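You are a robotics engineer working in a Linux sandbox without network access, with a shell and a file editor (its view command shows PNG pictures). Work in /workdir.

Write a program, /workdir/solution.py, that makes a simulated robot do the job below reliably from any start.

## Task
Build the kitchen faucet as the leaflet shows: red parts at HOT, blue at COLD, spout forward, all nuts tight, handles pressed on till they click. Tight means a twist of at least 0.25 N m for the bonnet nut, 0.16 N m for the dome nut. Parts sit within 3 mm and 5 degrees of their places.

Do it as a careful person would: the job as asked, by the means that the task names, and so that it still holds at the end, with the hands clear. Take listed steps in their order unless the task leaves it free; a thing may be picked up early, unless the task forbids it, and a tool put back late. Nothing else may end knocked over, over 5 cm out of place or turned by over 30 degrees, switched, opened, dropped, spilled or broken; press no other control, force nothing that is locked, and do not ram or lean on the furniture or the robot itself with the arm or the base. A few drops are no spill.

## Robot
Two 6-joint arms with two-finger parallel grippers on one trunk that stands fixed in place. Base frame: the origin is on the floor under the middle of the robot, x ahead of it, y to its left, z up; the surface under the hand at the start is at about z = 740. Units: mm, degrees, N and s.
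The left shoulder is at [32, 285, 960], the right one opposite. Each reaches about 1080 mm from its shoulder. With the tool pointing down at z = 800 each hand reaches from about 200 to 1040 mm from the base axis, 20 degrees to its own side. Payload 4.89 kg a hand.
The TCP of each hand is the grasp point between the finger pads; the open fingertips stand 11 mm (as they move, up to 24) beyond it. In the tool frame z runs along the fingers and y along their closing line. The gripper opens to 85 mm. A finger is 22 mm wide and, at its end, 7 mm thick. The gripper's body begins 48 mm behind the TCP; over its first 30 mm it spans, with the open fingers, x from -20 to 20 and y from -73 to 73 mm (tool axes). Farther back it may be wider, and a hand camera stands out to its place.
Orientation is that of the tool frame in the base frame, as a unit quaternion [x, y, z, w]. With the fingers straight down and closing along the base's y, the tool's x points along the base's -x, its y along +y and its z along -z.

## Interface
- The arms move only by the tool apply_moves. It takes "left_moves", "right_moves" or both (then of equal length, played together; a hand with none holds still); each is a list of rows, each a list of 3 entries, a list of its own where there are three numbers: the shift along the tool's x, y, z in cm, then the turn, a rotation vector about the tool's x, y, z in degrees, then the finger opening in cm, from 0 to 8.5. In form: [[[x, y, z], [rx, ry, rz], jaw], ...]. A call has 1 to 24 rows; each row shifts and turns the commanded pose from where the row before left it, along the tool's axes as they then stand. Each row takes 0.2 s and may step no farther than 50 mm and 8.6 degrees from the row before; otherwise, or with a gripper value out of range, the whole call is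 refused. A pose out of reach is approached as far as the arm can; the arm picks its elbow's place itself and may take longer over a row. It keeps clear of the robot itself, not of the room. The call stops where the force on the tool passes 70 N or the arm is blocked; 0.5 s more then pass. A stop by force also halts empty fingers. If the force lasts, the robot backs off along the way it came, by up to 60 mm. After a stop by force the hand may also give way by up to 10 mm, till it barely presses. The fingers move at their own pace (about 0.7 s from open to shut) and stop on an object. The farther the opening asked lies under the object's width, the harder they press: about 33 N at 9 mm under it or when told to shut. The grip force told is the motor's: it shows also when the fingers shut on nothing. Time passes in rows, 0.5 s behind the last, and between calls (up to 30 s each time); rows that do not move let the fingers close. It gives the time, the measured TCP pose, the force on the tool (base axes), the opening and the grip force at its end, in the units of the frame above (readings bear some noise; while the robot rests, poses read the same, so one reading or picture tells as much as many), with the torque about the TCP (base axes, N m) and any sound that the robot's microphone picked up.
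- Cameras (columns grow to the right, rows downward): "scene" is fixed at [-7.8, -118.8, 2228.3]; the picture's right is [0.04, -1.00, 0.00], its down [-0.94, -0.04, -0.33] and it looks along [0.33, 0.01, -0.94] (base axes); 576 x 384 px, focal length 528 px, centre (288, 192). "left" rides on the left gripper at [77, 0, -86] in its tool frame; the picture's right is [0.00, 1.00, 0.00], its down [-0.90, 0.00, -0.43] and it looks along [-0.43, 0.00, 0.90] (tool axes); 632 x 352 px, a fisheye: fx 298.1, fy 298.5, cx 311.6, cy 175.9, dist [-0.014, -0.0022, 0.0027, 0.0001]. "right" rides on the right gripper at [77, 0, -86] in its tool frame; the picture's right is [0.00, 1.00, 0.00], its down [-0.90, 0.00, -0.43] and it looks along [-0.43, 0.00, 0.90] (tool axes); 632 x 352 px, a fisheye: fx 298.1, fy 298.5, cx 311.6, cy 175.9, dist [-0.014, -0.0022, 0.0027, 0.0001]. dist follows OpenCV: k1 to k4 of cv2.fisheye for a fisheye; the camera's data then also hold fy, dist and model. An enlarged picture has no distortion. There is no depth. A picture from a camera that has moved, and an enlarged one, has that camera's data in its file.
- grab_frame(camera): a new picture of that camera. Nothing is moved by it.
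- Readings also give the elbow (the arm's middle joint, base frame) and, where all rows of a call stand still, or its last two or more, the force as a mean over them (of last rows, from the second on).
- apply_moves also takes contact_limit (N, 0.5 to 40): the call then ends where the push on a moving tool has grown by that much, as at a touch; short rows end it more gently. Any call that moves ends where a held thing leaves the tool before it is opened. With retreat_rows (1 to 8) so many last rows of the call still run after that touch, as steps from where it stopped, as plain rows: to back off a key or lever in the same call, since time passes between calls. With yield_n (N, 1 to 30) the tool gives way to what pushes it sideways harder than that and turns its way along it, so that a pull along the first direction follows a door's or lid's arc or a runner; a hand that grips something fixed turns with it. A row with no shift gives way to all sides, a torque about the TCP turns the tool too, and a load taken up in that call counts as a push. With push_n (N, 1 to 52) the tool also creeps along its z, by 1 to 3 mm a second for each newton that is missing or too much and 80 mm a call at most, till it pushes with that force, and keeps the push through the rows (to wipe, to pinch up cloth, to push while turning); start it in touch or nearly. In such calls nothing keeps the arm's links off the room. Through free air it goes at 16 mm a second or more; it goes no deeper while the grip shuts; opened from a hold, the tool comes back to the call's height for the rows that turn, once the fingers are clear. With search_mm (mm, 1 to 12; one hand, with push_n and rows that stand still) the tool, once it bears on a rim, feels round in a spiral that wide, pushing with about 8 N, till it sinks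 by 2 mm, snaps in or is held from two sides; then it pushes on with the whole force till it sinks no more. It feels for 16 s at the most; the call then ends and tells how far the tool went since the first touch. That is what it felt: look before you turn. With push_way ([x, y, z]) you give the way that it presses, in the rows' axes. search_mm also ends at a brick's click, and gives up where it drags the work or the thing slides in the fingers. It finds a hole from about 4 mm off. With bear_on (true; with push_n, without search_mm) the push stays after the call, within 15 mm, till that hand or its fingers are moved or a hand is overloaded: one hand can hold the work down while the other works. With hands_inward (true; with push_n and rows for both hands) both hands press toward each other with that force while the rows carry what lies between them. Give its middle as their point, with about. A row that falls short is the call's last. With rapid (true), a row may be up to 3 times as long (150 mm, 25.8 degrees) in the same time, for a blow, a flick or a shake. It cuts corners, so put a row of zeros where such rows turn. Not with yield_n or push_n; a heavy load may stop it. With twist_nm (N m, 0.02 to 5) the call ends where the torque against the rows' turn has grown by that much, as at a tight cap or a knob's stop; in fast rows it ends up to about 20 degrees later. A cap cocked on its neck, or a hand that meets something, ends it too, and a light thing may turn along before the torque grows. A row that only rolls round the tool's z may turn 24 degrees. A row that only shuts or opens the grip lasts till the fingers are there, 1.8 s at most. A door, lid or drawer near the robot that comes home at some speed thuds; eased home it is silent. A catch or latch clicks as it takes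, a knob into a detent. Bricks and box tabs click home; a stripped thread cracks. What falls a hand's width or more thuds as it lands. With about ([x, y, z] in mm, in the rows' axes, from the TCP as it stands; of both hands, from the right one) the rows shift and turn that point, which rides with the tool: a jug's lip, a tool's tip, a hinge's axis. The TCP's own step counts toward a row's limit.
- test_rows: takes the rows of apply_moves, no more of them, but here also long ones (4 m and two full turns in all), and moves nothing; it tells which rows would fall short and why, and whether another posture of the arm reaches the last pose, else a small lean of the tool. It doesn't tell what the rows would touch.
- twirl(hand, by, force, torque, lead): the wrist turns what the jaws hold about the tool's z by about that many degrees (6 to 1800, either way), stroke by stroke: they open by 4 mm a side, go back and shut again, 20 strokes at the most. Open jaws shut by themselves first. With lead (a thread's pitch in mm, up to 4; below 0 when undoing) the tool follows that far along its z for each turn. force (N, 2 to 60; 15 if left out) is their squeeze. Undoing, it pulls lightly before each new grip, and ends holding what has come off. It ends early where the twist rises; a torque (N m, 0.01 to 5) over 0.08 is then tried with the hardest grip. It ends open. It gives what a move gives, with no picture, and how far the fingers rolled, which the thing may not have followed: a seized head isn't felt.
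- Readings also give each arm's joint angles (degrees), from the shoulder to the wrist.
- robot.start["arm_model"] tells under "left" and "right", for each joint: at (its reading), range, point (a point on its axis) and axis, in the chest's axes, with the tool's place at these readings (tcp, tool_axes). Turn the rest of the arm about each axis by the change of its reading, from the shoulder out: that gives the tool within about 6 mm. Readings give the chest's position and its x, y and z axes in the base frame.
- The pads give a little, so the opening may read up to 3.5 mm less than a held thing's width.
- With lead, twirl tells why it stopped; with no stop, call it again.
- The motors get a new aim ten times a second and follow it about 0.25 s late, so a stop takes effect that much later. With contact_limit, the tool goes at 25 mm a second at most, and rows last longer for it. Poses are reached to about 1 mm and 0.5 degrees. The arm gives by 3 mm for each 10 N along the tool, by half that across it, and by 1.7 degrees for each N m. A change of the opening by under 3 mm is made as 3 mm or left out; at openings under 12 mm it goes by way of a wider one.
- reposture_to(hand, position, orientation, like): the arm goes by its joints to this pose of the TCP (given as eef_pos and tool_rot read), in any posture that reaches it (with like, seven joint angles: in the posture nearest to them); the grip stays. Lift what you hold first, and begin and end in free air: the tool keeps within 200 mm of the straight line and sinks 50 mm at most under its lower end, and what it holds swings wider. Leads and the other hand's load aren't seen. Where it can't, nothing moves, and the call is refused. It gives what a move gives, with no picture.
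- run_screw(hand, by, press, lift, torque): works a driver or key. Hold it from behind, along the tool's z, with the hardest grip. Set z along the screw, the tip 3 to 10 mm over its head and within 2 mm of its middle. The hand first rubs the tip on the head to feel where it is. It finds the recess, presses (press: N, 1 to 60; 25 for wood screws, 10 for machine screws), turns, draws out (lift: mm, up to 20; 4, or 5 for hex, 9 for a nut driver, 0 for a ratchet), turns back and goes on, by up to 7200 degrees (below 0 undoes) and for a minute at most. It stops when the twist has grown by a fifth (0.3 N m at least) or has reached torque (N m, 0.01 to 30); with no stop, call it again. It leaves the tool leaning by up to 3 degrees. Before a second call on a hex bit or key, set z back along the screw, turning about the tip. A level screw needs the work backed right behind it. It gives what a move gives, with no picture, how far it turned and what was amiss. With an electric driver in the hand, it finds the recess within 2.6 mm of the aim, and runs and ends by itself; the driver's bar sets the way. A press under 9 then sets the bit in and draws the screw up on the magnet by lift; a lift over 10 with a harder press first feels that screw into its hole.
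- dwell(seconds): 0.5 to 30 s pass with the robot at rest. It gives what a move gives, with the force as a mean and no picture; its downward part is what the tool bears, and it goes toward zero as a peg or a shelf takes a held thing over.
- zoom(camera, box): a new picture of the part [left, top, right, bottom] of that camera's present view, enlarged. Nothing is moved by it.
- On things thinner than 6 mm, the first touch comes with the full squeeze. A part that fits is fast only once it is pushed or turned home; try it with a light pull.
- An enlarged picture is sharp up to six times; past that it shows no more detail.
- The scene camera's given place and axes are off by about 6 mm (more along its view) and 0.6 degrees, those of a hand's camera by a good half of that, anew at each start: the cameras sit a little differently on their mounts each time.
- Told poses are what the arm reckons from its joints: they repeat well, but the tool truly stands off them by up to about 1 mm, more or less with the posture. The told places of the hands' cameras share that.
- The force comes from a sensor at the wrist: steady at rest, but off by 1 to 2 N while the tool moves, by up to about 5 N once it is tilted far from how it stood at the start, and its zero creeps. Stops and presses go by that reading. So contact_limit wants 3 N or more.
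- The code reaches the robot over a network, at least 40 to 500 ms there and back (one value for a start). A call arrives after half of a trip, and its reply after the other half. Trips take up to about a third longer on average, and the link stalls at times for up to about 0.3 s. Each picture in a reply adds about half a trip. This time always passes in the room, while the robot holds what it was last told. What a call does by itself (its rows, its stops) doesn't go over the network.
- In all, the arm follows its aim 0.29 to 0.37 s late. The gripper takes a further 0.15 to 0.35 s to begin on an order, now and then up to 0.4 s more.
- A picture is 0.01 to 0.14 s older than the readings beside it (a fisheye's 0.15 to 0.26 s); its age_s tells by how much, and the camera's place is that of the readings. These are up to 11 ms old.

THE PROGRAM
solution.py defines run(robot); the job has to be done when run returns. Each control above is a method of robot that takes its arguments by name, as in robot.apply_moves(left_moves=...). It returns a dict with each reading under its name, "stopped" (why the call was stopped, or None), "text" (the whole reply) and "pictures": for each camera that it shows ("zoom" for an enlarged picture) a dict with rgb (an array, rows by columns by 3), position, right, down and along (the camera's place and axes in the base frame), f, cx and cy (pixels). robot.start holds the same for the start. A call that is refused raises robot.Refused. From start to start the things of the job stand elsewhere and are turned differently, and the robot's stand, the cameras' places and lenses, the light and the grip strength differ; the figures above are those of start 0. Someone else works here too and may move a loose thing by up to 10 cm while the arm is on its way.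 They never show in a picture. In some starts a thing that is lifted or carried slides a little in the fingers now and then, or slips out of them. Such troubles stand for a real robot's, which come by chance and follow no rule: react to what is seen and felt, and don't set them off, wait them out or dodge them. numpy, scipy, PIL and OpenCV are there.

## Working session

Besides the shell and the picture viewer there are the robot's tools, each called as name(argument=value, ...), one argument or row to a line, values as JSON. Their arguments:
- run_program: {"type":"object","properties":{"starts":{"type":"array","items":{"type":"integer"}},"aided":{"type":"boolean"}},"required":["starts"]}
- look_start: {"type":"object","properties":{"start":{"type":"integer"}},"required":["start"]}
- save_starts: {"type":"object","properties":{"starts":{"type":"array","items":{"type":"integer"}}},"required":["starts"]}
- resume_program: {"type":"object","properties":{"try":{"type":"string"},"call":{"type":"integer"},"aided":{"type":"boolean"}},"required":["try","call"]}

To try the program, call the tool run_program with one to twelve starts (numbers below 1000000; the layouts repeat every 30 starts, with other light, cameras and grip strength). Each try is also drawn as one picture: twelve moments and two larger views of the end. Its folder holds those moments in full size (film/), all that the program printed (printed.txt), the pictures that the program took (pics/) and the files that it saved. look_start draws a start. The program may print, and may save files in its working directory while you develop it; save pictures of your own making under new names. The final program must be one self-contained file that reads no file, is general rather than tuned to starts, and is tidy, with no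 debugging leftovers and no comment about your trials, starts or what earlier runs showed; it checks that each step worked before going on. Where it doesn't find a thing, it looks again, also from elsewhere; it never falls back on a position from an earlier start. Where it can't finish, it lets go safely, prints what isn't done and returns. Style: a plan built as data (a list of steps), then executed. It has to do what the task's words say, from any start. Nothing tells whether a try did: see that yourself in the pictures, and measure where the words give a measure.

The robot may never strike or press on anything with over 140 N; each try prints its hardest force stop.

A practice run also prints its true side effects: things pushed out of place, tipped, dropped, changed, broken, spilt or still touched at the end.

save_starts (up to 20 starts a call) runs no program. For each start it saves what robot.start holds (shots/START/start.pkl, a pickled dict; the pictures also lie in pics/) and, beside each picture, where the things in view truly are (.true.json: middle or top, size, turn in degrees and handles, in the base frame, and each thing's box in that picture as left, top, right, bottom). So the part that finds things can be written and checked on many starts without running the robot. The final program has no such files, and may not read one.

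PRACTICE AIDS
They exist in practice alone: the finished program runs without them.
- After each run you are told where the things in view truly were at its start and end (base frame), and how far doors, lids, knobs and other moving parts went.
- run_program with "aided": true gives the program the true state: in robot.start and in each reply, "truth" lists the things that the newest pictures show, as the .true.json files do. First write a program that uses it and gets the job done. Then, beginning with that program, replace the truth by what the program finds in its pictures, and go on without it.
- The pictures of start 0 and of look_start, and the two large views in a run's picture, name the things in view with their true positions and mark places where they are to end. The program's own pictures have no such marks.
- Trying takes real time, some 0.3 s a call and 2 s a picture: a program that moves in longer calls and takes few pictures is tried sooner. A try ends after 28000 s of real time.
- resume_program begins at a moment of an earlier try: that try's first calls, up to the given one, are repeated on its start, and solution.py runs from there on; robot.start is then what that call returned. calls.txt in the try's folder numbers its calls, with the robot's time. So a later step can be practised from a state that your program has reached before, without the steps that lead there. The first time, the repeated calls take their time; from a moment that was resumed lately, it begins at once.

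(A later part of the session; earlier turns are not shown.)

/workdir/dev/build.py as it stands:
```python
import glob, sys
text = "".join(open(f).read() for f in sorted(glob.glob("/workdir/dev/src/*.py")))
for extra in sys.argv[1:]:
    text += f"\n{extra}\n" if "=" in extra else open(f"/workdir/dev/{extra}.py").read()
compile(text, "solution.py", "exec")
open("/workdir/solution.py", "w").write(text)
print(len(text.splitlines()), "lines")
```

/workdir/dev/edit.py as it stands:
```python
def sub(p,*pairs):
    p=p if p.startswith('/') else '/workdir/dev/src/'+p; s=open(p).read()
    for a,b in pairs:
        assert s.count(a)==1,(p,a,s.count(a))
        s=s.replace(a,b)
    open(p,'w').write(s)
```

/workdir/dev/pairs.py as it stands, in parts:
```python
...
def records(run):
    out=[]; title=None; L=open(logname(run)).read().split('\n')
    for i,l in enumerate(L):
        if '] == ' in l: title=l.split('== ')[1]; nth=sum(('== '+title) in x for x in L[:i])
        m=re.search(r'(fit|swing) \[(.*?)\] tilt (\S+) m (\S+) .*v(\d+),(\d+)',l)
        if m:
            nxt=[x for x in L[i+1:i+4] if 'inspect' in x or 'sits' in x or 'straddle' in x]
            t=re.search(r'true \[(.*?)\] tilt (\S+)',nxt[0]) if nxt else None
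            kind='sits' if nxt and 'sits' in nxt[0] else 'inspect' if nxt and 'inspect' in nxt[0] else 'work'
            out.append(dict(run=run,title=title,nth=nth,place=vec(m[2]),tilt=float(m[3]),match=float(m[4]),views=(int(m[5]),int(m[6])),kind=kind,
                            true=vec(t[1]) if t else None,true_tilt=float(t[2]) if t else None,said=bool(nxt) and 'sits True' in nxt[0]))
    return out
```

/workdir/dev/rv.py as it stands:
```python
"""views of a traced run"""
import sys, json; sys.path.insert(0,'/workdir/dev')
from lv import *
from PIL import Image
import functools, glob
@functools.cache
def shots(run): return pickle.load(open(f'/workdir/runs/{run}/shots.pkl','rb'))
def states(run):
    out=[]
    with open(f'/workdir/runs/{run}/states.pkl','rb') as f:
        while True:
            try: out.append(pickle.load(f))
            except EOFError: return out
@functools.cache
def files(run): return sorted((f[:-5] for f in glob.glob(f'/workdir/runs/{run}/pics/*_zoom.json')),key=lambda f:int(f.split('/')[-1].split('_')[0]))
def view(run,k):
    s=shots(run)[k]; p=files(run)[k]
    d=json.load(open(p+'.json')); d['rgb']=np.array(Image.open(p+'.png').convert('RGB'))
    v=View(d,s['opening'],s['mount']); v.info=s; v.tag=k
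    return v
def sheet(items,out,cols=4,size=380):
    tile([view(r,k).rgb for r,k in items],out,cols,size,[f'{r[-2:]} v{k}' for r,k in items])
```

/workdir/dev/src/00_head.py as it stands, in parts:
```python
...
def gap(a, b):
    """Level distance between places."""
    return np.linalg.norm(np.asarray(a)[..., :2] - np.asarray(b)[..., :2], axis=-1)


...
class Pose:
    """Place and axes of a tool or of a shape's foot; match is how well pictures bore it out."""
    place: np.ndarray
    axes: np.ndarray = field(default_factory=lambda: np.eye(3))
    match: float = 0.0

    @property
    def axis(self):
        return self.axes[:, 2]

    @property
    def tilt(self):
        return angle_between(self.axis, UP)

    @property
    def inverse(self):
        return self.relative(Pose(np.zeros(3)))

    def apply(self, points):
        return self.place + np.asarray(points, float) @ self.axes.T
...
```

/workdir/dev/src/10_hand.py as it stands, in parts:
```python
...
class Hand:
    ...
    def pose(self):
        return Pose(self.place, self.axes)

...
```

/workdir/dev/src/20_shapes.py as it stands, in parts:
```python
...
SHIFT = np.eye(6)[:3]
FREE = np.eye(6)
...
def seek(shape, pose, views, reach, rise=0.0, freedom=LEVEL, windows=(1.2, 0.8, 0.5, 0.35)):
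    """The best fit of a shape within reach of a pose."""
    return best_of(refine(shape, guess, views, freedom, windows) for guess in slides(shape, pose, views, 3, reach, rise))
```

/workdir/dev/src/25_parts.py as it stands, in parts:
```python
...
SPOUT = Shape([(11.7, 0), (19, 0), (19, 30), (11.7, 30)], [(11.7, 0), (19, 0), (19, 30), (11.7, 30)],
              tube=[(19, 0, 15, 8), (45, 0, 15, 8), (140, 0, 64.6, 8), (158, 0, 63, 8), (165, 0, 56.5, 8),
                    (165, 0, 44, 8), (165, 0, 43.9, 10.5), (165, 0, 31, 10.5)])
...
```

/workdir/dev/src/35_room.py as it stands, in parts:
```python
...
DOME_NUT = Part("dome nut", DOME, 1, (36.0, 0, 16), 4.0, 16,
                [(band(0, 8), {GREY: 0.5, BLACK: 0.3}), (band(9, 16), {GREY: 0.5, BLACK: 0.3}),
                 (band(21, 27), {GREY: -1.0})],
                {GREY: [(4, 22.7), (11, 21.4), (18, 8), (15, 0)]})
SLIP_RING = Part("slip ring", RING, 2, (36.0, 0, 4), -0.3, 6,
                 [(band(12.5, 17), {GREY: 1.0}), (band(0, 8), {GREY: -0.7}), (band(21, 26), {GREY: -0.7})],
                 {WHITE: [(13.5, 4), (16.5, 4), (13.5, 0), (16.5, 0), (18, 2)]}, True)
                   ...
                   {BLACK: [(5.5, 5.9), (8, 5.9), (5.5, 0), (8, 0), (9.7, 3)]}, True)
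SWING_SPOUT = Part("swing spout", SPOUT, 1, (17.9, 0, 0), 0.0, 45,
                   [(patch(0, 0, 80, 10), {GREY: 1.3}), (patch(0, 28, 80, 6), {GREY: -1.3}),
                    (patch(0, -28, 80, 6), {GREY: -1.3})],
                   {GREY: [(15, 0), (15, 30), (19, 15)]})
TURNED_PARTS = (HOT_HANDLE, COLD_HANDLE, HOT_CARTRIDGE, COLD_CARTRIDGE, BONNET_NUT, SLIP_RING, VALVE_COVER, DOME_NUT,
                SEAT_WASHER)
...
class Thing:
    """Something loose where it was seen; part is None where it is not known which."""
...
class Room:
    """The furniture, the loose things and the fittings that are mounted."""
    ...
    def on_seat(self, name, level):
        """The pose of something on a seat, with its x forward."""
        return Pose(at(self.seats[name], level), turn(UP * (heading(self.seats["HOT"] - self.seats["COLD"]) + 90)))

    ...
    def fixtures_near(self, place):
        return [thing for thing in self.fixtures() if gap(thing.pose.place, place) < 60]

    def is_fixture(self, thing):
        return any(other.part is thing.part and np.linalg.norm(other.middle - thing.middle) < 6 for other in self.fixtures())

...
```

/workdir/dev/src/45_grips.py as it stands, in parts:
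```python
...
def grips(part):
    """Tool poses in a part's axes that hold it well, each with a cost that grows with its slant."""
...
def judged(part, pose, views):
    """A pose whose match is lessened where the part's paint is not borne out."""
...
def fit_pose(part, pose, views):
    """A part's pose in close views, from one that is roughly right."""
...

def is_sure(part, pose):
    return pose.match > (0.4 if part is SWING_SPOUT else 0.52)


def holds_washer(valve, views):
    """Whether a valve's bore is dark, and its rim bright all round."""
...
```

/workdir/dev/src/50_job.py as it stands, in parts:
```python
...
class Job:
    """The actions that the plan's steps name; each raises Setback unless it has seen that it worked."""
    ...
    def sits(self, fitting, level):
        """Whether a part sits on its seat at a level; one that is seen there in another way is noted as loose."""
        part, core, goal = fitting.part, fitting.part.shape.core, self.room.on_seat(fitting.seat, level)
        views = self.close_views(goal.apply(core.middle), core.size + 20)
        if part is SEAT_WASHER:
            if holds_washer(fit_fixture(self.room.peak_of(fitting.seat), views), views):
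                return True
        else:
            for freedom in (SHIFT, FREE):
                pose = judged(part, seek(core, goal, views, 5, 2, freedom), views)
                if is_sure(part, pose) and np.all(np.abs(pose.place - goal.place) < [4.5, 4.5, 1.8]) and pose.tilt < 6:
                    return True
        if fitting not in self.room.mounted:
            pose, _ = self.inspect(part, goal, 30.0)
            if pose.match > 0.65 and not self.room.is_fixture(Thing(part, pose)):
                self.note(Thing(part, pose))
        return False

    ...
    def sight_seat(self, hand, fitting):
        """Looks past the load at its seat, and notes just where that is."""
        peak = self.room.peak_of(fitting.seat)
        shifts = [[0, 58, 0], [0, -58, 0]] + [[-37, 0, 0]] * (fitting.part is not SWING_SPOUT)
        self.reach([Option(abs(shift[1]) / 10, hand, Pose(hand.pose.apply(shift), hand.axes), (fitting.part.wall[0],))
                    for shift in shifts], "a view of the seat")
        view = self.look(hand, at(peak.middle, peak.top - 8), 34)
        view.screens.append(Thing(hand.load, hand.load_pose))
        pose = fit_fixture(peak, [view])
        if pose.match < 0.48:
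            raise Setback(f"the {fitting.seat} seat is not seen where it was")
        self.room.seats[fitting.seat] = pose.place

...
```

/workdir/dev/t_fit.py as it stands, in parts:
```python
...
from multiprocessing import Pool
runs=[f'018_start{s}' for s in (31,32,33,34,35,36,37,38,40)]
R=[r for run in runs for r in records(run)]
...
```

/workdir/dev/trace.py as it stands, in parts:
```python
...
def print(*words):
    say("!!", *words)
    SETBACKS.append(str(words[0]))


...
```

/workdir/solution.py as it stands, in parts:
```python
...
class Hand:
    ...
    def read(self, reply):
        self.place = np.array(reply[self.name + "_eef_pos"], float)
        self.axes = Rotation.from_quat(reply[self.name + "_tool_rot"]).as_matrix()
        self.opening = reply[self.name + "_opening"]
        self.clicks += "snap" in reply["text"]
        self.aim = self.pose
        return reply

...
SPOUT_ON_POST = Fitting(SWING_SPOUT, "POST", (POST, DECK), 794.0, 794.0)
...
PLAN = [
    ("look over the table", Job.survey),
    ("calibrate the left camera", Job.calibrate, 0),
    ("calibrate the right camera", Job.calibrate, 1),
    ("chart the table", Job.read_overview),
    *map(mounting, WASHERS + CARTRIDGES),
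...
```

```bash
cd /workdir; python3 - <<'E'
import sys; sys.path.insert(0,'dev')
from edit import sub
sub('50_job.py',
('''            if pose.match > 0.65 and not self.room.is_fixture(Thing(part, pose)):''',
'''            if pose.match > (0.75 if part in (SLIP_RING, DOME_NUT) else 0.55) and not self.room.is_fixture(Thing(part, pose)):'''))
E
cd dev; cat > t_sp.py <<'E'
from pairs import *
runs=[f'018_start{s}' for s in (31,33,34,35,38,40)]
ORDER=[s[2] for s in PLAN if s[1] is Job.mount]
print(len(grips(SWING_SPOUT)),[len(grips(p)) for p in TURNED_PARTS])
for run in runs:
  for r in records(run):
    if 'mount the swing' not in r['title']: continue
    views=[view(r['run'],k) for k in r['views']]
    st=[s for s in states(r['run']) if s['call']<views[0].info['call']][-1]
    room=Room(); room.seats=st['seats']; room.mounted=ORDER[:ORDER.index(SPOUT_ON_POST)]
    for v in views: v.screens=room.fixtures_near(room.seats['POST'])
    if r['kind']=='sits':
        goal=room.on_seat('POST',794); out=[judged(SWING_SPOUT,seek(SPOUT.core,goal,views,5,2,fr),views) for fr in (SHIFT,FREE)]
        print(run[-2:],'sits',[(p.place-goal.place,round(p.tilt,1),round(p.match,2)) for p in out],r['true'],r['true_tilt'])
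    else:
        g=[Pose(p,a) for n,p,a in st['loose'] if n=='swing spout'][0]
        if gap(g.place,r['place'])>15: continue
        p=fit_pose(SWING_SPOUT,g,views); 
        s=f"{run[-2:]} inspect {p.place} tilt {p.tilt:.0f} m {p.match:.2f} old {r['place']} {r['match']}"
        v=view(run,r['views'][1]+1)
        if v.info['opening']<40:
            l=judged(SWING_SPOUT,seek(SPOUT.core,p,[v],3),[v]); s+=f' last {l.match:.2f} {gap(l.place,p.place):.1f}'
        print(s)
E
time python3 t_sp.py
```

```text
4701 [19824, 19824, 4512, 4512, 14544, 6000, 14784, 17472, 4320]
31 inspect [ 440.06 -289.59  759.63] tilt 18 m 0.67 old [ 440.1 -289.6  759.6] 0.54
31 sits [(array([-3.59,  0.4 , -4.51]), np.float64(0.0), 0.14), (array([-3.41,  0.17, -4.06]), np.float64(2.8), 0.15)] [ 359. -317.  775.] 17.0
31 inspect [ 439.93 -289.71  760.09] tilt 18 m 0.64 old [ 439.9 -289.7  760.1] 0.53
31 sits [(array([-4.01,  0.67, -3.16]), np.float64(0.0), 0.14), (array([-4.38,  0.14, -1.25]), np.float64(3.3), 0.15)] [ 359. -317.  775.] 17.0
31 inspect [ 440.6  -289.39  759.15] tilt 18 m 0.65 old [ 440.6 -289.3  759.2] 0.53
31 sits [(array([-3.71,  0.61, -4.38]), np.float64(0.0), 0.13), (array([-3.45,  0.45, -4.17]), np.float64(1.9), 0.13)] [ 359. -317.  775.] 17.0
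31 inspect [ 440.32 -289.63  759.14] tilt 18 m 0.63 old [ 441.8 -291.6  759.7] 0.31
31 sits [(array([-3.91,  0.62, -1.37]), np.float64(0.0), 0.14), (array([-3.07,  0.58, -5.85]), np.float64(2.3), 0.14)] [ 359. -317.  775.] 17.0
31 inspect [ 440.24 -289.61  759.72] tilt 18 m 0.64 old [ 440.3 -289.6  759.6] 0.52
31 sits [(array([-3.46,  0.54, -5.36]), np.float64(0.0), 0.15), (array([-3.3 ,  0.41, -4.  ]), np.float64(3.0), 0.16)] [ 359. -317.  775.] 17.0Traceback (most recent call last):
  File "/workdir/dev/t_sp.py", line 20, in <module>
    v=view(run,r['views'][1]+1)
  File "/workdir/dev/rv.py", line 17, in view
    s=shots(run)[k]; p=files(run)[k]
      ~~~~~~~~~~^^^
IndexError: list index out of range

real	0m18.679s
user	0m18.595s
sys	0m0.235s
```

```bash
cd /workdir/dev; sed -i "s/        v=view(run,r\['views'\]\[1\]+1)/        v=view(run,min(r['views'][1]+1,len(shots(run))-1))/; s/(31,33,34,35,38,40)/(33,34,35,38,40)/" t_sp.py; python3 t_sp.py | cut -c1-170 | sed 's/np.float64//g; s/array//g'; cd ..; python3 dev/build.py trace ATTEMPTS=3
```

```text
4701 [19824, 19824, 4512, 4512, 14544, 6000, 14784, 17472, 4320]
33 inspect [ 551.73 -395.05  757.65] tilt 16 m 0.68 old [ 551.8 -395.1  757.7] 0.41 last 0.68 0.3
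33 sits [(([0.32, 1.53, 1.77]), (0.0), 0.56), (([0.64, 2.08, 1.34]), (1.4), 0.63)] [435. -44. 830.] 3.0
34 inspect [ 676.97 -384.4   740.69] tilt 4 m 0.69 old [ 677.  -384.4  740.7] 0.6 last 0.73 0.6
34 sits [(([-4.35,  0.4 , -3.05]), (0.0), 0.18), (([-3.8 ,  0.25, -3.37]), (3.0), 0.17)] [ 408. -274.  766.] 12.0
34 sits [(([-4.02,  0.24, -4.31]), (0.0), 0.18), (([-3.71,  0.38, -3.98]), (2.7), 0.2)] [ 410. -266.  766.] 12.0
34 sits [(([-0.22,  0.6 ,  1.52]), (0.0), 0.12), (([0.39, 0.4 , 2.46]), (3.5), 0.13)] [ 402. -282.  766.] 12.0
34 sits [(([-3.09, -0.44, -2.58]), (0.0), 0.38), (([-2.66,  0.  ,  0.54]), (2.5), 0.42)] [513. -19. 809.] 41.0
34 sits [(([ 3.17, -2.75,  0.84]), (0.0), 0.32), (([ 3.23, -2.88,  0.92]), (0.7), 0.3)] [513. -19. 809.] 41.0
35 inspect [ 544.55 -435.58  757.81] tilt 16 m 0.58 old [ 546.7 -432.9  758.3] 0.35 last 0.61 0.2
35 sits [(([-2.94, -0.43, -3.42]), (0.0), 0.12), (([-2.04, -0.38, -3.98]), (5.7), 0.16)] [383. 244. 766.] 12.0
35 sits [(([-2.83, -0.22, -4.02]), (0.0), 0.14), (([-1.72, -0.07, -5.41]), (5.8), 0.19)] [380. 235. 766.] 12.0
35 sits [(([-2.78, -0.2 , -3.29]), (0.0), 0.13), (([-2.15, -0.32, -3.85]), (4.2), 0.15)] [ 353. -351.  766.] 12.0
35 sits [(([-2.42, -0.44, -4.05]), (0.0), 0.14), (([-2.26, -0.68, -3.82]), (3.0), 0.16)] [362. 238. 766.] 12.0
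35 sits [(([-2.58, -0.33, -4.77]), (0.0), 0.14), (([-1.6 , -0.36, -5.68]), (6.0), 0.17)] [362. 238. 766.] 12.0
38 inspect [ 854.65 -416.56  740.01] tilt 6 m 0.54 old [ 854.6 -416.6  740. ] 0.31 last 0.56 1.9
38 sits [(([-2.59,  0.34, -4.56]), (0.0), 0.16), (([-2.38,  0.25, -2.82]), (3.7), 0.17)] [ 752. -510.  766.] 12.0
38 sits [(([-2.75, -0.48, -3.81]), (0.0), 0.13), (([-2.02, -0.38, -4.49]), (5.6), 0.15)] [570. 262. 766.] 12.0
38 sits [(([-2.96, -0.39, -3.36]), (0.0), 0.15), (([-2.46, -0.37, -3.76]), (3.6), 0.18)] [574. 255. 766.] 12.0
38 sits [(([-2.78, -0.5 , -3.9 ]), (0.0), 0.15), (([-1.86, -0.47, -4.08]), (5.6), 0.17)] [ 482. -374.  766.] 12.0
38 sits [(([-3.1 , -0.58, -2.22]), (0.0), 0.13), (([-2.09, -0.7 , -3.78]), (4.8), 0.15)] [561. 258. 766.] 12.0
40 inspect [ 506.8  -215.96  741.86] tilt 13 m 0.73 old [ 506.8 -216.   741.9] 0.53 last 0.72 0.6
40 sits [(([-1.96,  0.27, -3.51]), (0.0), 0.14), (([-1.55,  0.78, -3.34]), (5.7), 0.15)] [513. 265. 766.] 12.0
40 sits [(([-2.37,  0.31, -2.68]), (0.0), 0.13), (([-2.07,  0.61, -1.53]), (4.0), 0.13)] [512. 264. 766.] 12.0
40 sits [(([-2.08,  0.16, -3.76]), (0.0), 0.13), (([-1.43,  0.49, -3.67]), (6.6), 0.17)] [510. 263. 766.] 12.0
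40 sits [(([-2.17,  0.04, -3.6 ]), (0.0), 0.14), (([-2.12,  0.19, -2.96]), (1.8), 0.14)] [507. 263. 766.] 12.0
40 sits [(([-2.19,  0.17, -3.24]), (0.0), 0.13), (([-1.73,  0.15, -4.07]), (2.5), 0.15)] [515. 265. 766.] 12.0
40 sits [(([ 0.55, -0.11, -1.18]), (0.0), 0.61), (([ 0.84, -0.44, -1.78]), (2.2), 0.65)] [465.  20. 829.] 3.0
1970 lines
```

```bash
cd /workdir; python3 - <<'E'
import re,sys; sys.path.insert(0,'dev')
from edit import sub
sub('45_grips.py',
('''def is_sure(part, pose):
    return pose.match > (0.4 if part is SWING_SPOUT else 0.52)


''',''))
sub('00_head.py',('''    @property
    def inverse(self):''','''    @property
    def sure(self):
        return self.match > 0.5

    @property
    def inverse(self):'''))
p='dev/src/50_job.py'; s=open(p).read()
s=re.sub(r'is_sure\(part, ([\w.]+)\)',r'\1.sure',s).replace('[4.5, 4.5, 1.8]','[4.5, 4.5, 2.4]').replace("if pose.match < 0.48:","if not pose.sure:")
open(p,'w').write(s)
E
grep -n "is_sure\|slide(\|search_pose(\|top_of\|guide" dev/src/*.py; python3 -m pyflakes solution.py 2>/dev/null | head; python3 dev/build.py trace ATTEMPTS=3
```

```text
1970 lines
```

run_program(
  starts=[42,43,44,45,46,47,48,49],
  aided=true,
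)

```text
start 42: the program ran to its end; ended at 401 s after 344 calls; force stops 0; side effects: none; picture: runs/022_start42/film.png
truly, at the start (base frame, mm): faucet body middle [506.0, -44.0, 789.0], turned -99.0 degrees; seat washer middle [229.0, 275.0, 743.0], turned 38.0 degrees; hot cartridge middle [500.0, -350.0, 763.0], turned 94.0 degrees; valve cover middle [430.0, 207.0, 758.0], turned -88.0 degrees; seat washer middle [326.0, -100.0, 743.0], turned -128.0 degrees; cold cartridge middle [364.0, 89.0, 763.0], turned 146.0 degrees; valve cover middle [639.0, -258.0, 758.0], turned -3.0 degrees; slip ring middle [234.0, -43.0, 757.0], turned -89.0 degrees; swing spout middle [451.0, -518.0, 766.0], turned 107.0 degrees; slip ring middle [236.0, -113.0, 757.0], turned -89.0 degrees; bonnet nut middle [585.0, 193.0, 747.0], turned 140.0 degrees; hot handle middle [251.0, -320.0, 753.0], turned -73.0 degrees; bonnet nut middle [376.0, -302.0, 747.0], turned -86.0 degrees; cold handle middle [319.0, 155.0, 753.0], turned 6.0 degrees; dome nut middle [522.0, 307.0, 751.0], turned -22.0 degrees; leaflet middle [730.0, 40.0, 873.0], turned -91.0 degrees
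truly, at the end (base frame, mm): faucet body middle [506.0, -44.0, 789.0], turned -99.0 degrees; seat washer middle [229.0, 275.0, 743.0], turned 38.0 degrees; hot cartridge middle [500.0, -350.0, 763.0], turned 94.0 degrees; valve cover middle [430.0, 207.0, 758.0], turned -88.0 degrees; seat washer middle [523.0, 54.0, 797.0], turned -132.0 degrees; cold cartridge middle [364.0, 89.0, 763.0], turned 146.0 degrees; valve cover middle [639.0, -258.0, 758.0], turned -3.0 degrees; slip ring middle [234.0, -43.0, 757.0], turned -89.0 degrees; swing spout middle [451.0, -518.0, 766.0], turned 107.0 degrees; slip ring middle [236.0, -113.0, 757.0], turned -89.0 degrees; bonnet nut middle [585.0, 193.0, 747.0], turned 140.0 degrees; hot handle middle [251.0, -320.0, 753.0], turned -73.0 degrees; bonnet nut middle [376.0, -302.0, 747.0], turned -86.0 degrees; cold handle middle [319.0, 155.0, 753.0], turned 6.0 degrees; dome nut middle [522.0, 307.0, 751.0], turned -22.0 degrees; spout rest middle [453.0, -435.0, 763.0], turned -90.0 degrees
3 setbacks; Not done: mount the seat washer at COLD; mount the hot cartr; real 363 cpu 55 MB 382

start 43: the program ran to its end; ended at 1232 s after 674 calls; force stops 0; side effects: none; picture: runs/022_start43/film.png
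truly, at the start (base frame, mm): faucet body middle [493.0, -22.0, 789.0], turned -90.0 degrees; seat washer middle [418.0, 244.0, 743.0], turned -39.0 degrees; hot cartridge middle [639.0, -226.0, 763.0], turned -2.0 degrees; valve cover middle [515.0, 227.0, 758.0], turned -38.0 degrees; seat washer middle [273.0, 114.0, 743.0], turned -176.0 degrees; cold cartridge middle [519.0, 354.0, 763.0], turned 104.0 degrees; valve cover middle [452.0, -268.0, 758.0], turned -30.0 degrees; slip ring middle [306.0, -78.0, 757.0], turned -91.0 degrees; swing spout middle [544.0, -480.0, 766.0], turned 77.0 degrees; slip ring middle [305.0, -148.0, 757.0], turned -91.0 degrees; bonnet nut middle [350.0, 109.0, 747.0], turned 80.0 degrees; hot handle middle [333.0, -315.0, 753.0], turned -132.0 degrees; bonnet nut middle [539.0, -255.0, 747.0], turned -35.0 degrees; cold handle middle [366.0, 362.0, 753.0], turned 155.0 degrees; dome nut middle [645.0, 315.0, 751.0], turned 31.0 degrees; spout rest middle [520.0, -424.0, 763.0], turned -104.0 degrees
truly, at the end (base frame, mm): faucet body middle [493.0, -22.0, 789.0], turned -90.0 degrees; seat washer middle [493.0, -121.0, 797.0], turned -58.0 degrees; hot cartridge middle [493.0, 78.0, 823.0], turned 28.0 degrees; valve cover middle [493.0, 77.0, 808.0], turned -98.0 degrees; seat washer middle [492.0, 78.0, 797.0], turned 176.0 degrees; cold cartridge middle [493.0, -122.0, 823.0], turned 60.0 degrees; valve cover middle [494.0, -121.0, 808.0], turned -15.0 degrees; slip ring middle [493.0, -22.0, 792.0], turned -79.0 degrees; swing spout middle [413.0, -23.0, 830.0], turned -89.0 degrees; slip ring middle [493.0, -22.0, 827.0], turned -119.0 degrees; bonnet nut middle [492.0, 78.0, 812.0], turned 70.0 degrees; hot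 handle middle [493.0, 78.0, 845.0], turned -87.0 degrees; bonnet nut middle [493.0, -122.0, 812.0], turned -40.0 degrees; cold handle middle [493.0, -122.0, 845.0], turned 94.0 degrees; dome nut middle [493.0, -22.0, 840.0], turned 6.0 degrees; spout rest middle [520.0, -424.0, 763.0], turned -104.0 degrees
0 setbacks; The faucet is built.; real 1461 cpu 110 MB 418

start 44: the program ran to its end; ended at 1621 s after 1046 calls; force stops 0; side effects: none; picture: runs/022_start44/film.png
truly, at the start (base frame, mm): faucet body middle [503.0, 16.0, 789.0], turned -77.0 degrees; seat washer middle [339.0, 17.0, 743.0], turned -178.0 degrees; hot cartridge middle [591.0, -262.0, 763.0], turned 89.0 degrees; valve cover middle [343.0, 209.0, 758.0], turned -37.0 degrees; seat washer middle [351.0, -245.0, 743.0], turned 79.0 degrees; cold cartridge middle [290.0, 417.0, 763.0], turned -128.0 degrees; valve cover middle [492.0, -225.0, 758.0], turned 87.0 degrees; slip ring middle [256.0, 53.0, 757.0], turned -94.0 degrees; swing spout middle [469.0, -460.0, 775.0], turned -78.0 degrees; slip ring middle [250.0, -17.0, 757.0], turned -94.0 degrees; bonnet nut middle [422.0, 231.0, 747.0], turned -155.0 degrees; hot handle middle [337.0, -318.0, 753.0], turned 47.0 degrees; bonnet nut middle [311.0, -157.0, 747.0], turned 167.0 degrees; cold handle middle [316.0, 325.0, 753.0], turned -90.0 degrees; dome nut middle [535.0, 317.0, 751.0], turned 50.0 degrees; leaflet middle [728.0, -105.0, 873.0], turned -91.0 degrees
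truly, at the end (base frame, mm): faucet body middle [503.0, 16.0, 789.0], turned -77.0 degrees; seat washer middle [480.0, 113.0, 797.0], turned -177.0 degrees; hot cartridge middle [480.0, 113.0, 823.0], turned 131.0 degrees; valve cover middle [480.0, 113.0, 808.0], turned 51.0 degrees; seat washer middle [526.0, -82.0, 797.0], turned 82.0 degrees; cold cartridge middle [525.0, -81.0, 823.0], turned 168.0 degrees; valve cover middle [525.0, -81.0, 808.0], turned -80.0 degrees; slip ring middle [502.0, 16.0, 827.0], turned -136.0 degrees; swing spout middle [426.0, -3.0, 830.0], turned -76.0 degrees; slip ring middle [504.0, 16.0, 792.0], turned -67.0 degrees; bonnet nut middle [481.0, 113.0, 812.0], turned 180.0 degrees; hot handle middle [480.0, 113.0, 845.0], turned 89.0 degrees; bonnet nut middle [525.0, -81.0, 812.0], turned 152.0 degrees; cold handle middle [525.0, -81.0, 845.0], turned -137.0 degrees; dome nut middle [503.0, 16.0, 840.0], turned 23.0 degrees; spout rest middle [504.0, -430.0, 763.0], turned -122.0 degrees
3 setbacks; The faucet is built.; real 2137 cpu 186 MB 437

start 45: the program ran to its end; ended at 1278 s after 747 calls; force stops 0; side effects: none; picture: runs/022_start45/film.png
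truly, at the start (base frame, mm): faucet body middle [515.0, 100.0, 789.0], turned -90.0 degrees; seat washer middle [468.0, 289.0, 743.0], turned -19.0 degrees; hot cartridge middle [317.0, -113.0, 763.0], turned 102.0 degrees; valve cover middle [553.0, 325.0, 758.0], turned 151.0 degrees; seat washer middle [395.0, 189.0, 743.0], turned 90.0 degrees; cold cartridge middle [402.0, 272.0, 763.0], turned 80.0 degrees; valve cover middle [554.0, -190.0, 758.0], turned 154.0 degrees; slip ring middle [328.0, 131.0, 757.0], turned -88.0 degrees; swing spout middle [496.0, -378.0, 766.0], turned -88.0 degrees; slip ring middle [331.0, 61.0, 757.0], turned -88.0 degrees; bonnet nut middle [457.0, 350.0, 747.0], turned 12.0 degrees; hot handle middle [310.0, -236.0, 753.0], turned 102.0 degrees; bonnet nut middle [448.0, -119.0, 747.0], turned -64.0 degrees; cold handle middle [379.0, 421.0, 753.0], turned -41.0 degrees; dome nut middle [520.0, 534.0, 751.0], turned -157.0 degrees; spout rest middle [502.0, -285.0, 763.0], turned -90.0 degrees
truly, at the end (base frame, mm): faucet body middle [515.0, 100.0, 789.0], turned -90.0 degrees; seat washer middle [515.0, -1.0, 797.0], turned -56.0 degrees; hot cartridge middle [515.0, 200.0, 823.0], turned 125.0 degrees; valve cover middle [515.0, 200.0, 808.0], turned 61.0 degrees; seat washer middle [515.0, 199.0, 797.0], turned 90.0 degrees; cold cartridge middle [515.0, 0.0, 823.0], turned 51.0 degrees; valve cover middle [516.0, 0.0, 808.0], turned 169.0 degrees; slip ring middle [516.0, 100.0, 792.0], turned -87.0 degrees; swing spout middle [436.0, 100.0, 830.0], turned -90.0 degrees; slip ring middle [514.0, 100.0, 827.0], turned -90.0 degrees; bonnet nut middle [515.0, 200.0, 812.0], turned -14.0 degrees; hot handle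 middle [515.0, 200.0, 845.0], turned 128.0 degrees; bonnet nut middle [515.0, 0.0, 812.0], turned -64.0 degrees; cold handle middle [515.0, 0.0, 845.0], turned -102.0 degrees; dome nut middle [515.0, 100.0, 840.0], turned 162.0 degrees; spout rest middle [502.0, -285.0, 763.0], turned -90.0 degrees
1 setbacks; The faucet is built.; real 1583 cpu 135 MB 422

start 46: the program ran to its end; ended at 2109 s after 1072 calls; force stops 0; side effects: none; picture: runs/022_start46/film.png
truly, at the start (base frame, mm): faucet body middle [487.0, 33.0, 789.0], turned -95.0 degrees; seat washer middle [343.0, -9.0, 743.0], turned -111.0 degrees; hot cartridge middle [241.0, -195.0, 763.0], turned -119.0 degrees; valve cover middle [503.0, 311.0, 758.0], turned -42.0 degrees; seat washer middle [259.0, 202.0, 743.0], turned 147.0 degrees; cold cartridge middle [430.0, 381.0, 763.0], turned -162.0 degrees; valve cover middle [351.0, -197.0, 758.0], turned -155.0 degrees; slip ring middle [265.0, 57.0, 757.0], turned -89.0 degrees; swing spout middle [454.0, -330.0, 766.0], turned 14.0 degrees; slip ring middle [267.0, -13.0, 757.0], turned -89.0 degrees; bonnet nut middle [410.0, 289.0, 747.0], turned -64.0 degrees; hot handle middle [345.0, -279.0, 753.0], turned 149.0 degrees; bonnet nut middle [526.0, -180.0, 747.0], turned -119.0 degrees; cold handle middle [266.0, 382.0, 753.0], turned 91.0 degrees; dome nut middle [571.0, 421.0, 751.0], turned -54.0 degrees; leaflet middle [727.0, 109.0, 873.0], turned -89.0 degrees
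truly, at the end (base frame, mm): faucet body middle [487.0, 33.0, 789.0], turned -95.0 degrees; seat washer middle [479.0, -67.0, 797.0], turned -111.0 degrees; hot cartridge middle [496.0, 132.0, 823.0], turned -109.0 degrees; valve cover middle [497.0, 132.0, 808.0], turned -77.0 degrees; seat washer middle [496.0, 133.0, 797.0], turned 150.0 degrees; cold cartridge middle [479.0, -67.0, 823.0], turned 149.0 degrees; valve cover middle [480.0, -66.0, 808.0], turned -174.0 degrees; slip ring middle [488.0, 32.0, 792.0], turned -109.0 degrees; swing spout middle [408.0, 39.0, 830.0], turned -95.0 degrees; slip ring middle [488.0, 32.0, 827.0], turned -95.0 degrees; bonnet nut middle [496.0, 132.0, 812.0], turned -104.0 degrees; hot handle middle [496.0, 132.0, 845.0], turned -171.0 degrees; bonnet nut middle [479.0, -67.0, 812.0], turned -116.0 degrees; cold handle middle [479.0, -67.0, 845.0], turned 56.0 degrees; dome nut middle [487.0, 33.0, 840.0], turned -104.0 degrees; spout rest middle [506.0, -346.0, 763.0], turned -64.0 degrees
2 setbacks; The faucet is built.; real 2530 cpu 175 MB 457

start 47: the program ran to its end; ended at 1421 s after 890 calls; force stops 0; side effects: none; picture: runs/022_start47/film.png
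truly, at the start (base frame, mm): faucet body middle [609.0, 54.0, 789.0], turned -78.0 degrees; seat washer middle [631.0, 289.0, 743.0], turned 90.0 degrees; hot cartridge middle [471.0, -34.0, 763.0], turned 92.0 degrees; valve cover middle [492.0, 424.0, 758.0], turned 125.0 degrees; seat washer middle [433.0, 27.0, 743.0], turned -137.0 degrees; cold cartridge middle [326.0, 418.0, 763.0], turned -49.0 degrees; valve cover middle [565.0, -430.0, 758.0], turned 89.0 degrees; slip ring middle [353.0, 26.0, 757.0], turned -97.0 degrees; swing spout middle [691.0, -311.0, 766.0], turned -112.0 degrees; slip ring middle [344.0, -44.0, 757.0], turned -97.0 degrees; bonnet nut middle [383.0, 164.0, 747.0], turned -179.0 degrees; hot handle middle [351.0, -239.0, 753.0], turned -101.0 degrees; bonnet nut middle [447.0, -162.0, 747.0], turned 166.0 degrees; cold handle middle [348.0, 278.0, 753.0], turned 97.0 degrees; dome nut middle [424.0, 315.0, 751.0], turned 1.0 degrees; spout rest middle [579.0, -336.0, 763.0], turned -88.0 degrees
truly, at the end (base frame, mm): faucet body middle [609.0, 54.0, 789.0], turned -78.0 degrees; seat washer middle [630.0, -44.0, 797.0], turned 56.0 degrees; hot cartridge middle [589.0, 152.0, 823.0], turned 120.0 degrees; valve cover middle [589.0, 151.0, 808.0], turned 46.0 degrees; seat washer middle [589.0, 151.0, 797.0], turned -133.0 degrees; cold cartridge middle [630.0, -44.0, 823.0], turned -96.0 degrees; valve cover middle [630.0, -45.0, 808.0], turned -22.0 degrees; slip ring middle [609.0, 54.0, 792.0], turned -86.0 degrees; swing spout middle [634.0, -208.0, 766.0], turned -101.0 degrees; slip ring middle [609.0, 54.0, 796.0], turned -96.0 degrees; bonnet nut middle [589.0, 151.0, 812.0], turned 167.0 degrees; hot handle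 middle [589.0, 152.0, 845.0], turned -74.0 degrees; bonnet nut middle [630.0, -44.0, 812.0], turned 168.0 degrees; cold handle middle [630.0, -44.0, 845.0], turned 64.0 degrees; dome nut middle [609.0, 54.0, 840.0], turned -29.0 degrees; spout rest middle [579.0, -336.0, 763.0], turned -88.0 degrees
6 setbacks; Not done: aim the spout forward; real 1607 cpu 158 MB 503

start 48: the program ran to its end; ended at 1634 s after 934 calls; force stops 0; side effects: none; picture: runs/022_start48/film.png
truly, at the start (base frame, mm): faucet body middle [526.0, 146.0, 789.0], turned -85.0 degrees; seat washer middle [396.0, 389.0, 743.0], turned 80.0 degrees; hot cartridge middle [543.0, -242.0, 763.0], turned -48.0 degrees; valve cover middle [433.0, 455.0, 758.0], turned 95.0 degrees; seat washer middle [324.0, -6.0, 743.0], turned 3.0 degrees; cold cartridge middle [393.0, 139.0, 763.0], turned 143.0 degrees; valve cover middle [382.0, -4.0, 758.0], turned 170.0 degrees; slip ring middle [256.0, 145.0, 757.0], turned -96.0 degrees; swing spout middle [484.0, -405.0, 766.0], turned 127.0 degrees; slip ring middle [249.0, 76.0, 757.0], turned -96.0 degrees; bonnet nut middle [368.0, 375.0, 747.0], turned 161.0 degrees; hot handle middle [292.0, -140.0, 753.0], turned 120.0 degrees; bonnet nut middle [505.0, -131.0, 747.0], turned -11.0 degrees; cold handle middle [336.0, 305.0, 753.0], turned -4.0 degrees; dome nut middle [282.0, 474.0, 751.0], turned -59.0 degrees; leaflet middle [746.0, 143.0, 873.0], turned -91.0 degrees
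truly, at the end (base frame, mm): faucet body middle [526.0, 146.0, 789.0], turned -85.0 degrees; seat washer middle [517.0, 245.0, 797.0], turned 65.0 degrees; hot cartridge middle [516.0, 246.0, 823.0], turned -12.0 degrees; valve cover middle [517.0, 246.0, 808.0], turned 145.0 degrees; seat washer middle [536.0, 47.0, 797.0], turned 29.0 degrees; cold cartridge middle [535.0, 47.0, 823.0], turned 131.0 degrees; valve cover middle [535.0, 47.0, 808.0], turned -155.0 degrees; slip ring middle [526.0, 146.0, 792.0], turned -77.0 degrees; swing spout middle [447.0, 136.0, 830.0], turned -83.0 degrees; slip ring middle [526.0, 146.0, 827.0], turned -82.0 degrees; bonnet nut middle [516.0, 246.0, 812.0], turned 123.0 degrees; hot handle middle [516.0, 246.0, 845.0], turned 140.0 degrees; bonnet nut middle [535.0, 47.0, 812.0], turned 34.0 degrees; cold handle middle [535.0, 47.0, 845.0], turned -29.0 degrees; dome nut middle [526.0, 146.0, 840.0], turned -79.0 degrees; spout rest middle [413.0, -319.0, 763.0], turned -87.0 degrees
3 setbacks; The faucet is built.; real 1777 cpu 187 MB 451

start 49: the program ran to its end; ended at 1827 s after 1192 calls; force stops 0; side effects: none; picture: runs/022_start49/film.png
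truly, at the start (base frame, mm): faucet body middle [541.0, 16.0, 789.0], turned -96.0 degrees; seat washer middle [381.0, 323.0, 743.0], turned -131.0 degrees; hot cartridge middle [447.0, -229.0, 763.0], turned -12.0 degrees; valve cover middle [489.0, 330.0, 758.0], turned 92.0 degrees; seat washer middle [397.0, -30.0, 743.0], turned 60.0 degrees; cold cartridge middle [566.0, 326.0, 763.0], turned -108.0 degrees; valve cover middle [559.0, -218.0, 758.0], turned -147.0 degrees; slip ring middle [305.0, 122.0, 757.0], turned -92.0 degrees; swing spout middle [625.0, -416.0, 775.0], turned 52.0 degrees; slip ring middle [302.0, 52.0, 757.0], turned -92.0 degrees; bonnet nut middle [391.0, 214.0, 747.0], turned -148.0 degrees; hot handle middle [320.0, -177.0, 753.0], turned 78.0 degrees; bonnet nut middle [409.0, -115.0, 747.0], turned 94.0 degrees; cold handle middle [423.0, 386.0, 753.0], turned 87.0 degrees; dome nut middle [638.0, 333.0, 751.0], turned 126.0 degrees; leaflet middle [795.0, -22.0, 873.0], turned -96.0 degrees
truly, at the end (base frame, mm): faucet body middle [541.0, 16.0, 789.0], turned -96.0 degrees; seat washer middle [531.0, -84.0, 797.0], turned -151.0 degrees; hot cartridge middle [552.0, 115.0, 823.0], turned 12.0 degrees; valve cover middle [552.0, 114.0, 808.0], turned 85.0 degrees; seat washer middle [552.0, 115.0, 797.0], turned 69.0 degrees; cold cartridge middle [531.0, -84.0, 823.0], turned -143.0 degrees; valve cover middle [530.0, -84.0, 808.0], turned -108.0 degrees; slip ring middle [542.0, 15.0, 792.0], turned -84.0 degrees; swing spout middle [415.0, -217.0, 766.0], turned -131.0 degrees; slip ring middle [593.0, 26.0, 778.0], turned -178.0 degrees; bonnet nut middle [552.0, 115.0, 812.0], turned -157.0 degrees; hot handle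 middle [552.0, 115.0, 845.0], turned 98.0 degrees; bonnet nut middle [531.0, -84.0, 812.0], turned 80.0 degrees; cold handle middle [531.0, -84.0, 845.0], turned 37.0 degrees; dome nut middle [638.0, 333.0, 751.0], turned 126.0 degrees; spout rest middle [597.0, -360.0, 763.0], turned -62.0 degrees
6 setbacks; Not done: mount the slip ring at POST; mount the dome nut at; real 1957 cpu 243 MB 437
```

```bash
cd /workdir/runs; for s in 42 43 44 45 46 47 48 49; do echo "--- $s"; grep -n '!!\|heard: a thud\|thud' 022_start$s/log.txt | cut -c1-150; done; echo; tail -n 32 022_start42/log.txt | cut -c1-200
```

```text
--- 42
56:[201s c158] !! mount the seat washer at COLD: no hand gets to the seat washer
95:[296s c249] !! mount the seat washer at COLD: no hand gets to the seat washer
134:[389s c340] !! mount the seat washer at COLD: no hand gets to the seat washer
135:[401s c344] !! Not done: mount the seat washer at COLD; mount the hot cartridge at HOT; mount the cold cartridge at COLD; mount the bonnet nut at 
--- 43
241:[1232s c674] !! The faucet is built.
--- 44
68:[277s c212] !! mount the cold cartridge at COLD: the cold cartridge is no longer where it was seen
78:[369s c277] !! mount the cold cartridge at COLD: the cold cartridge is no longer where it was seen
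295:[1196s c799] !! mount the swing spout at POST: the swing spout does not go onto its seat
373:[1621s c1046] !! The faucet is built.
--- 45
39:[216s c160] !! mount the hot cartridge at HOT: the hot cartridge is no longer where it was seen
256:[1278s c747] !! The faucet is built.
--- 46
67:[417s c231] !! mount the bonnet nut at HOT: the fingers do not hold the bonnet nut
355:[2013s c1017] !! aim the spout forward: the spout does not stay forward
358:[2109s c1072] !! The faucet is built.
--- 47
191:[872s c527]     heard: thud
192:[872s c527] !! mount the swing spout at POST: the swing spout slipped out of the right hand
212:[980s c614] !! mount the slip ring at POST: the slip ring does not sit right
222:[1073s c681] !! mount the slip ring at POST: the fingers are stopped short of the slip ring
251:[1286s c787] !! aim the spout forward: no hand gets to the spout
255:[1347s c835] !! aim the spout forward: no hand gets to the spout
259:[1409s c884] !! aim the spout forward: no hand gets to the spout
260:[1421s c890] !! Not done: aim the spout forward
--- 48
89:[511s c284] !! mount the bonnet nut at COLD: the bonnet nut slipped out of the right hand
102:[614s c353] !! mount the bonnet nut at COLD: no hand gets to a free spot for the bonnet nut
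229:[1215s c706] !! mount the swing spout at POST: the swing spout slipped out of the right hand
302:[1634s c934] !! The faucet is built.
--- 49
137:[748s c396] !! mount the hot handle at HOT: the hot handle slipped out of the right hand
199:[1093s c636] !! mount the slip ring at POST: the fingers do not hold the slip ring
272:[1351s c834] !! mount the swing spout at POST: the swing spout does not go onto its seat
307:[1504s c955] !! mount the slip ring at POST: the slip ring does not sit right
327:[1659s c1070] !! mount the slip ring at POST: the slip ring is no longer where it was seen
343:[1813s c1185] !! mount the slip ring at POST: the slip ring is no longer where it was seen
344:[1827s c1192] !! Not done: mount the slip ring at POST; mount the dome nut at POST; tighten the dome nut at POST; aim the spout forward

[389s c312]    test: right hand would fall short: row 9, 10, 11, 12 (row 9: the arm would meet the other arm; short by 7.0 mm and 1.0 degrees; no clear posture reaches the last pose from here
[389s c313]    test: right hand would fall short: row 10, 11, 12 (row 10: the arm would meet the other arm; short by 54.0 mm and 2.0 degrees; no clear posture reaches the last pose from here;
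[389s c314]    test: right hand would fall short: row 9, 10, 11, 12 (row 9: the arm would meet the other arm; short by 6.0 mm and 1.0 degrees; no clear posture reaches the last pose from here
[389s c315]    test: right hand would fall short: row 9, 10, 11, 12 (row 9: the arm would meet the other arm; short by 7.0 mm and 0.0 degrees; no clear posture reaches the last pose from here
[389s c316]    test: right hand would fall short: row 9, 10, 11, 12 (row 9: the arm would meet the other arm; short by 6.0 mm and 1.0 degrees; no clear posture reaches the last pose from here
[389s c317]    test: right hand would fall short: row 9, 10, 11, 12 (row 9: the arm would meet the other arm; short by 15.0 mm and 0.0 degrees; no clear posture reaches the last pose from her
[389s c318]    test: right hand would fall short: row 9, 10, 11, 12 (row 9: the arm would meet the other arm; short by 7.0 mm and 1.0 degrees; no clear posture reaches the last pose from here
[389s c319]    test: right hand would fall short: row 9, 10, 11, 12 (row 9: the arm would meet the other arm; short by 18.0 mm and 0.0 degrees; no clear posture reaches the last pose from her
[389s c320]    test: right hand would fall short: row 10, 11, 12 (row 10: the arm would meet the other arm; short by 63.0 mm and 9.0 degrees; no clear posture reaches the last pose from here;
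[389s c321]    test: right hand would fall short: row 9, 10, 11, 12 (row 9: the arm would meet the other arm; short by 18.0 mm and 1.0 degrees; no clear posture reaches the last pose from her
[389s c322]    test: right hand would fall short: row 9, 10, 11, 12 (row 9: the arm would meet the other arm; short by 6.0 mm and 1.0 degrees; no clear posture reaches the last pose from here
[389s c323]    test: right hand would fall short: row 9, 10, 11, 12 (row 9: the arm would meet the other arm; short by 17.0 mm and 1.0 degrees; no clear posture reaches the last pose from her
[389s c324]    test: right hand would fall short: row 9, 10, 11, 12 (row 9: the arm would meet the other arm; short by 6.0 mm and 0.0 degrees; no clear posture reaches the last pose from here
[389s c325]    test: right hand would fall short: row 9, 10, 11, 12 (row 9: the arm would meet the other arm; short by 15.0 mm and 3.0 degrees; no clear posture reaches the last pose from her
[389s c326]    test: right hand would fall short: row 9, 10, 11, 12 (row 9: the arm would meet the other arm; short by 17.0 mm and 1.0 degrees; no clear posture reaches the last pose from her
[389s c327]    test: right hand would fall short: row 9, 10, 11, 12 (row 9: the arm would meet the other arm; short by 34.0 mm and 4.0 degrees; no clear posture reaches the last pose from her
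[389s c328]    test: right hand would fall short: row 9, 10, 11, 12 (row 9: the arm would meet the other arm; short by 46.0 mm and 6.0 degrees; no clear posture reaches the last pose from her
[389s c329]    test: right hand would fall short: row 9, 10, 11, 12 (row 9: the arm would meet the other arm; short by 53.0 mm and 7.0 degrees; no clear posture reaches the last pose from her
[389s c330]    test: right hand would fall short: row 9, 10, 11, 12 (row 9: the arm would meet the other arm; short by 52.0 mm and 8.0 degrees; no clear posture reaches the last pose from her
[389s c331]    test: right hand would fall short: row 9, 10, 11, 12 (row 9: the arm would meet the other arm; short by 19.0 mm and 4.0 degrees; no clear posture reaches the last pose from her
[389s c332]    test: right hand would fall short: row 10, 11, 12, 13 (row 10: the arm would meet the other arm; short by 82.0 mm and 16.0 degrees; no clear posture reaches the last pose from 
[389s c333]    test: right hand would fall short: row 10, 11, 12, 13 (row 10: the arm would meet the other arm; short by 82.0 mm and 4.0 degrees; no clear posture reaches the last pose from h
[389s c334]    test: right hand would fall short: row 10, 11, 12 (row 10: the arm would meet the other arm; short by 42.0 mm and 3.0 degrees; no clear posture reaches the last pose from here;
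[389s c335]    test: right hand would fall short: row 10, 11, 12, 13 (row 10: the arm would meet the other arm; short by 88.0 mm and 6.0 degrees; no clear posture reaches the last pose from h
[389s c336]    test: right hand would fall short: row 10, 11, 12, 13 (row 10: the arm would meet the other arm; short by 71.0 mm and 2.0 degrees; no clear posture reaches the last pose from h
[389s c337]    test: right hand would fall short: row 10, 11, 12 (row 10: the arm would meet the other arm; short by 44.0 mm and 3.0 degrees; no clear posture reaches the last pose from here;
[389s c338]    test: right hand would fall short: row 10, 11, 12 (row 10: the arm would meet the other arm; short by 39.0 mm and 1.0 degrees; no clear posture reaches the last pose from here;
[389s c339]    test: right hand would fall short: row 10, 11, 12, 13 (row 10: the arm would meet the other arm; short by 88.0 mm and 8.0 degrees; no clear posture reaches the last pose from h
[389s c340]    test: right hand would fall short: row 10, 11, 12, 13 (row 10: the arm would meet the other arm; short by 79.0 mm and 2.0 degrees; no clear posture reaches the last pose from h
[389s c340]   NO OPTION of 5280 
[389s c340] !! mount the seat washer at COLD: no hand gets to the seat washer
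[401s c344] !! Not done: mount the seat washer at COLD; mount the hot cartridge at HOT; mount the cold cartridge at COLD; mount the bonnet nut at HOT; tighten the bonnet nut at HOT; mount the bonnet n
```

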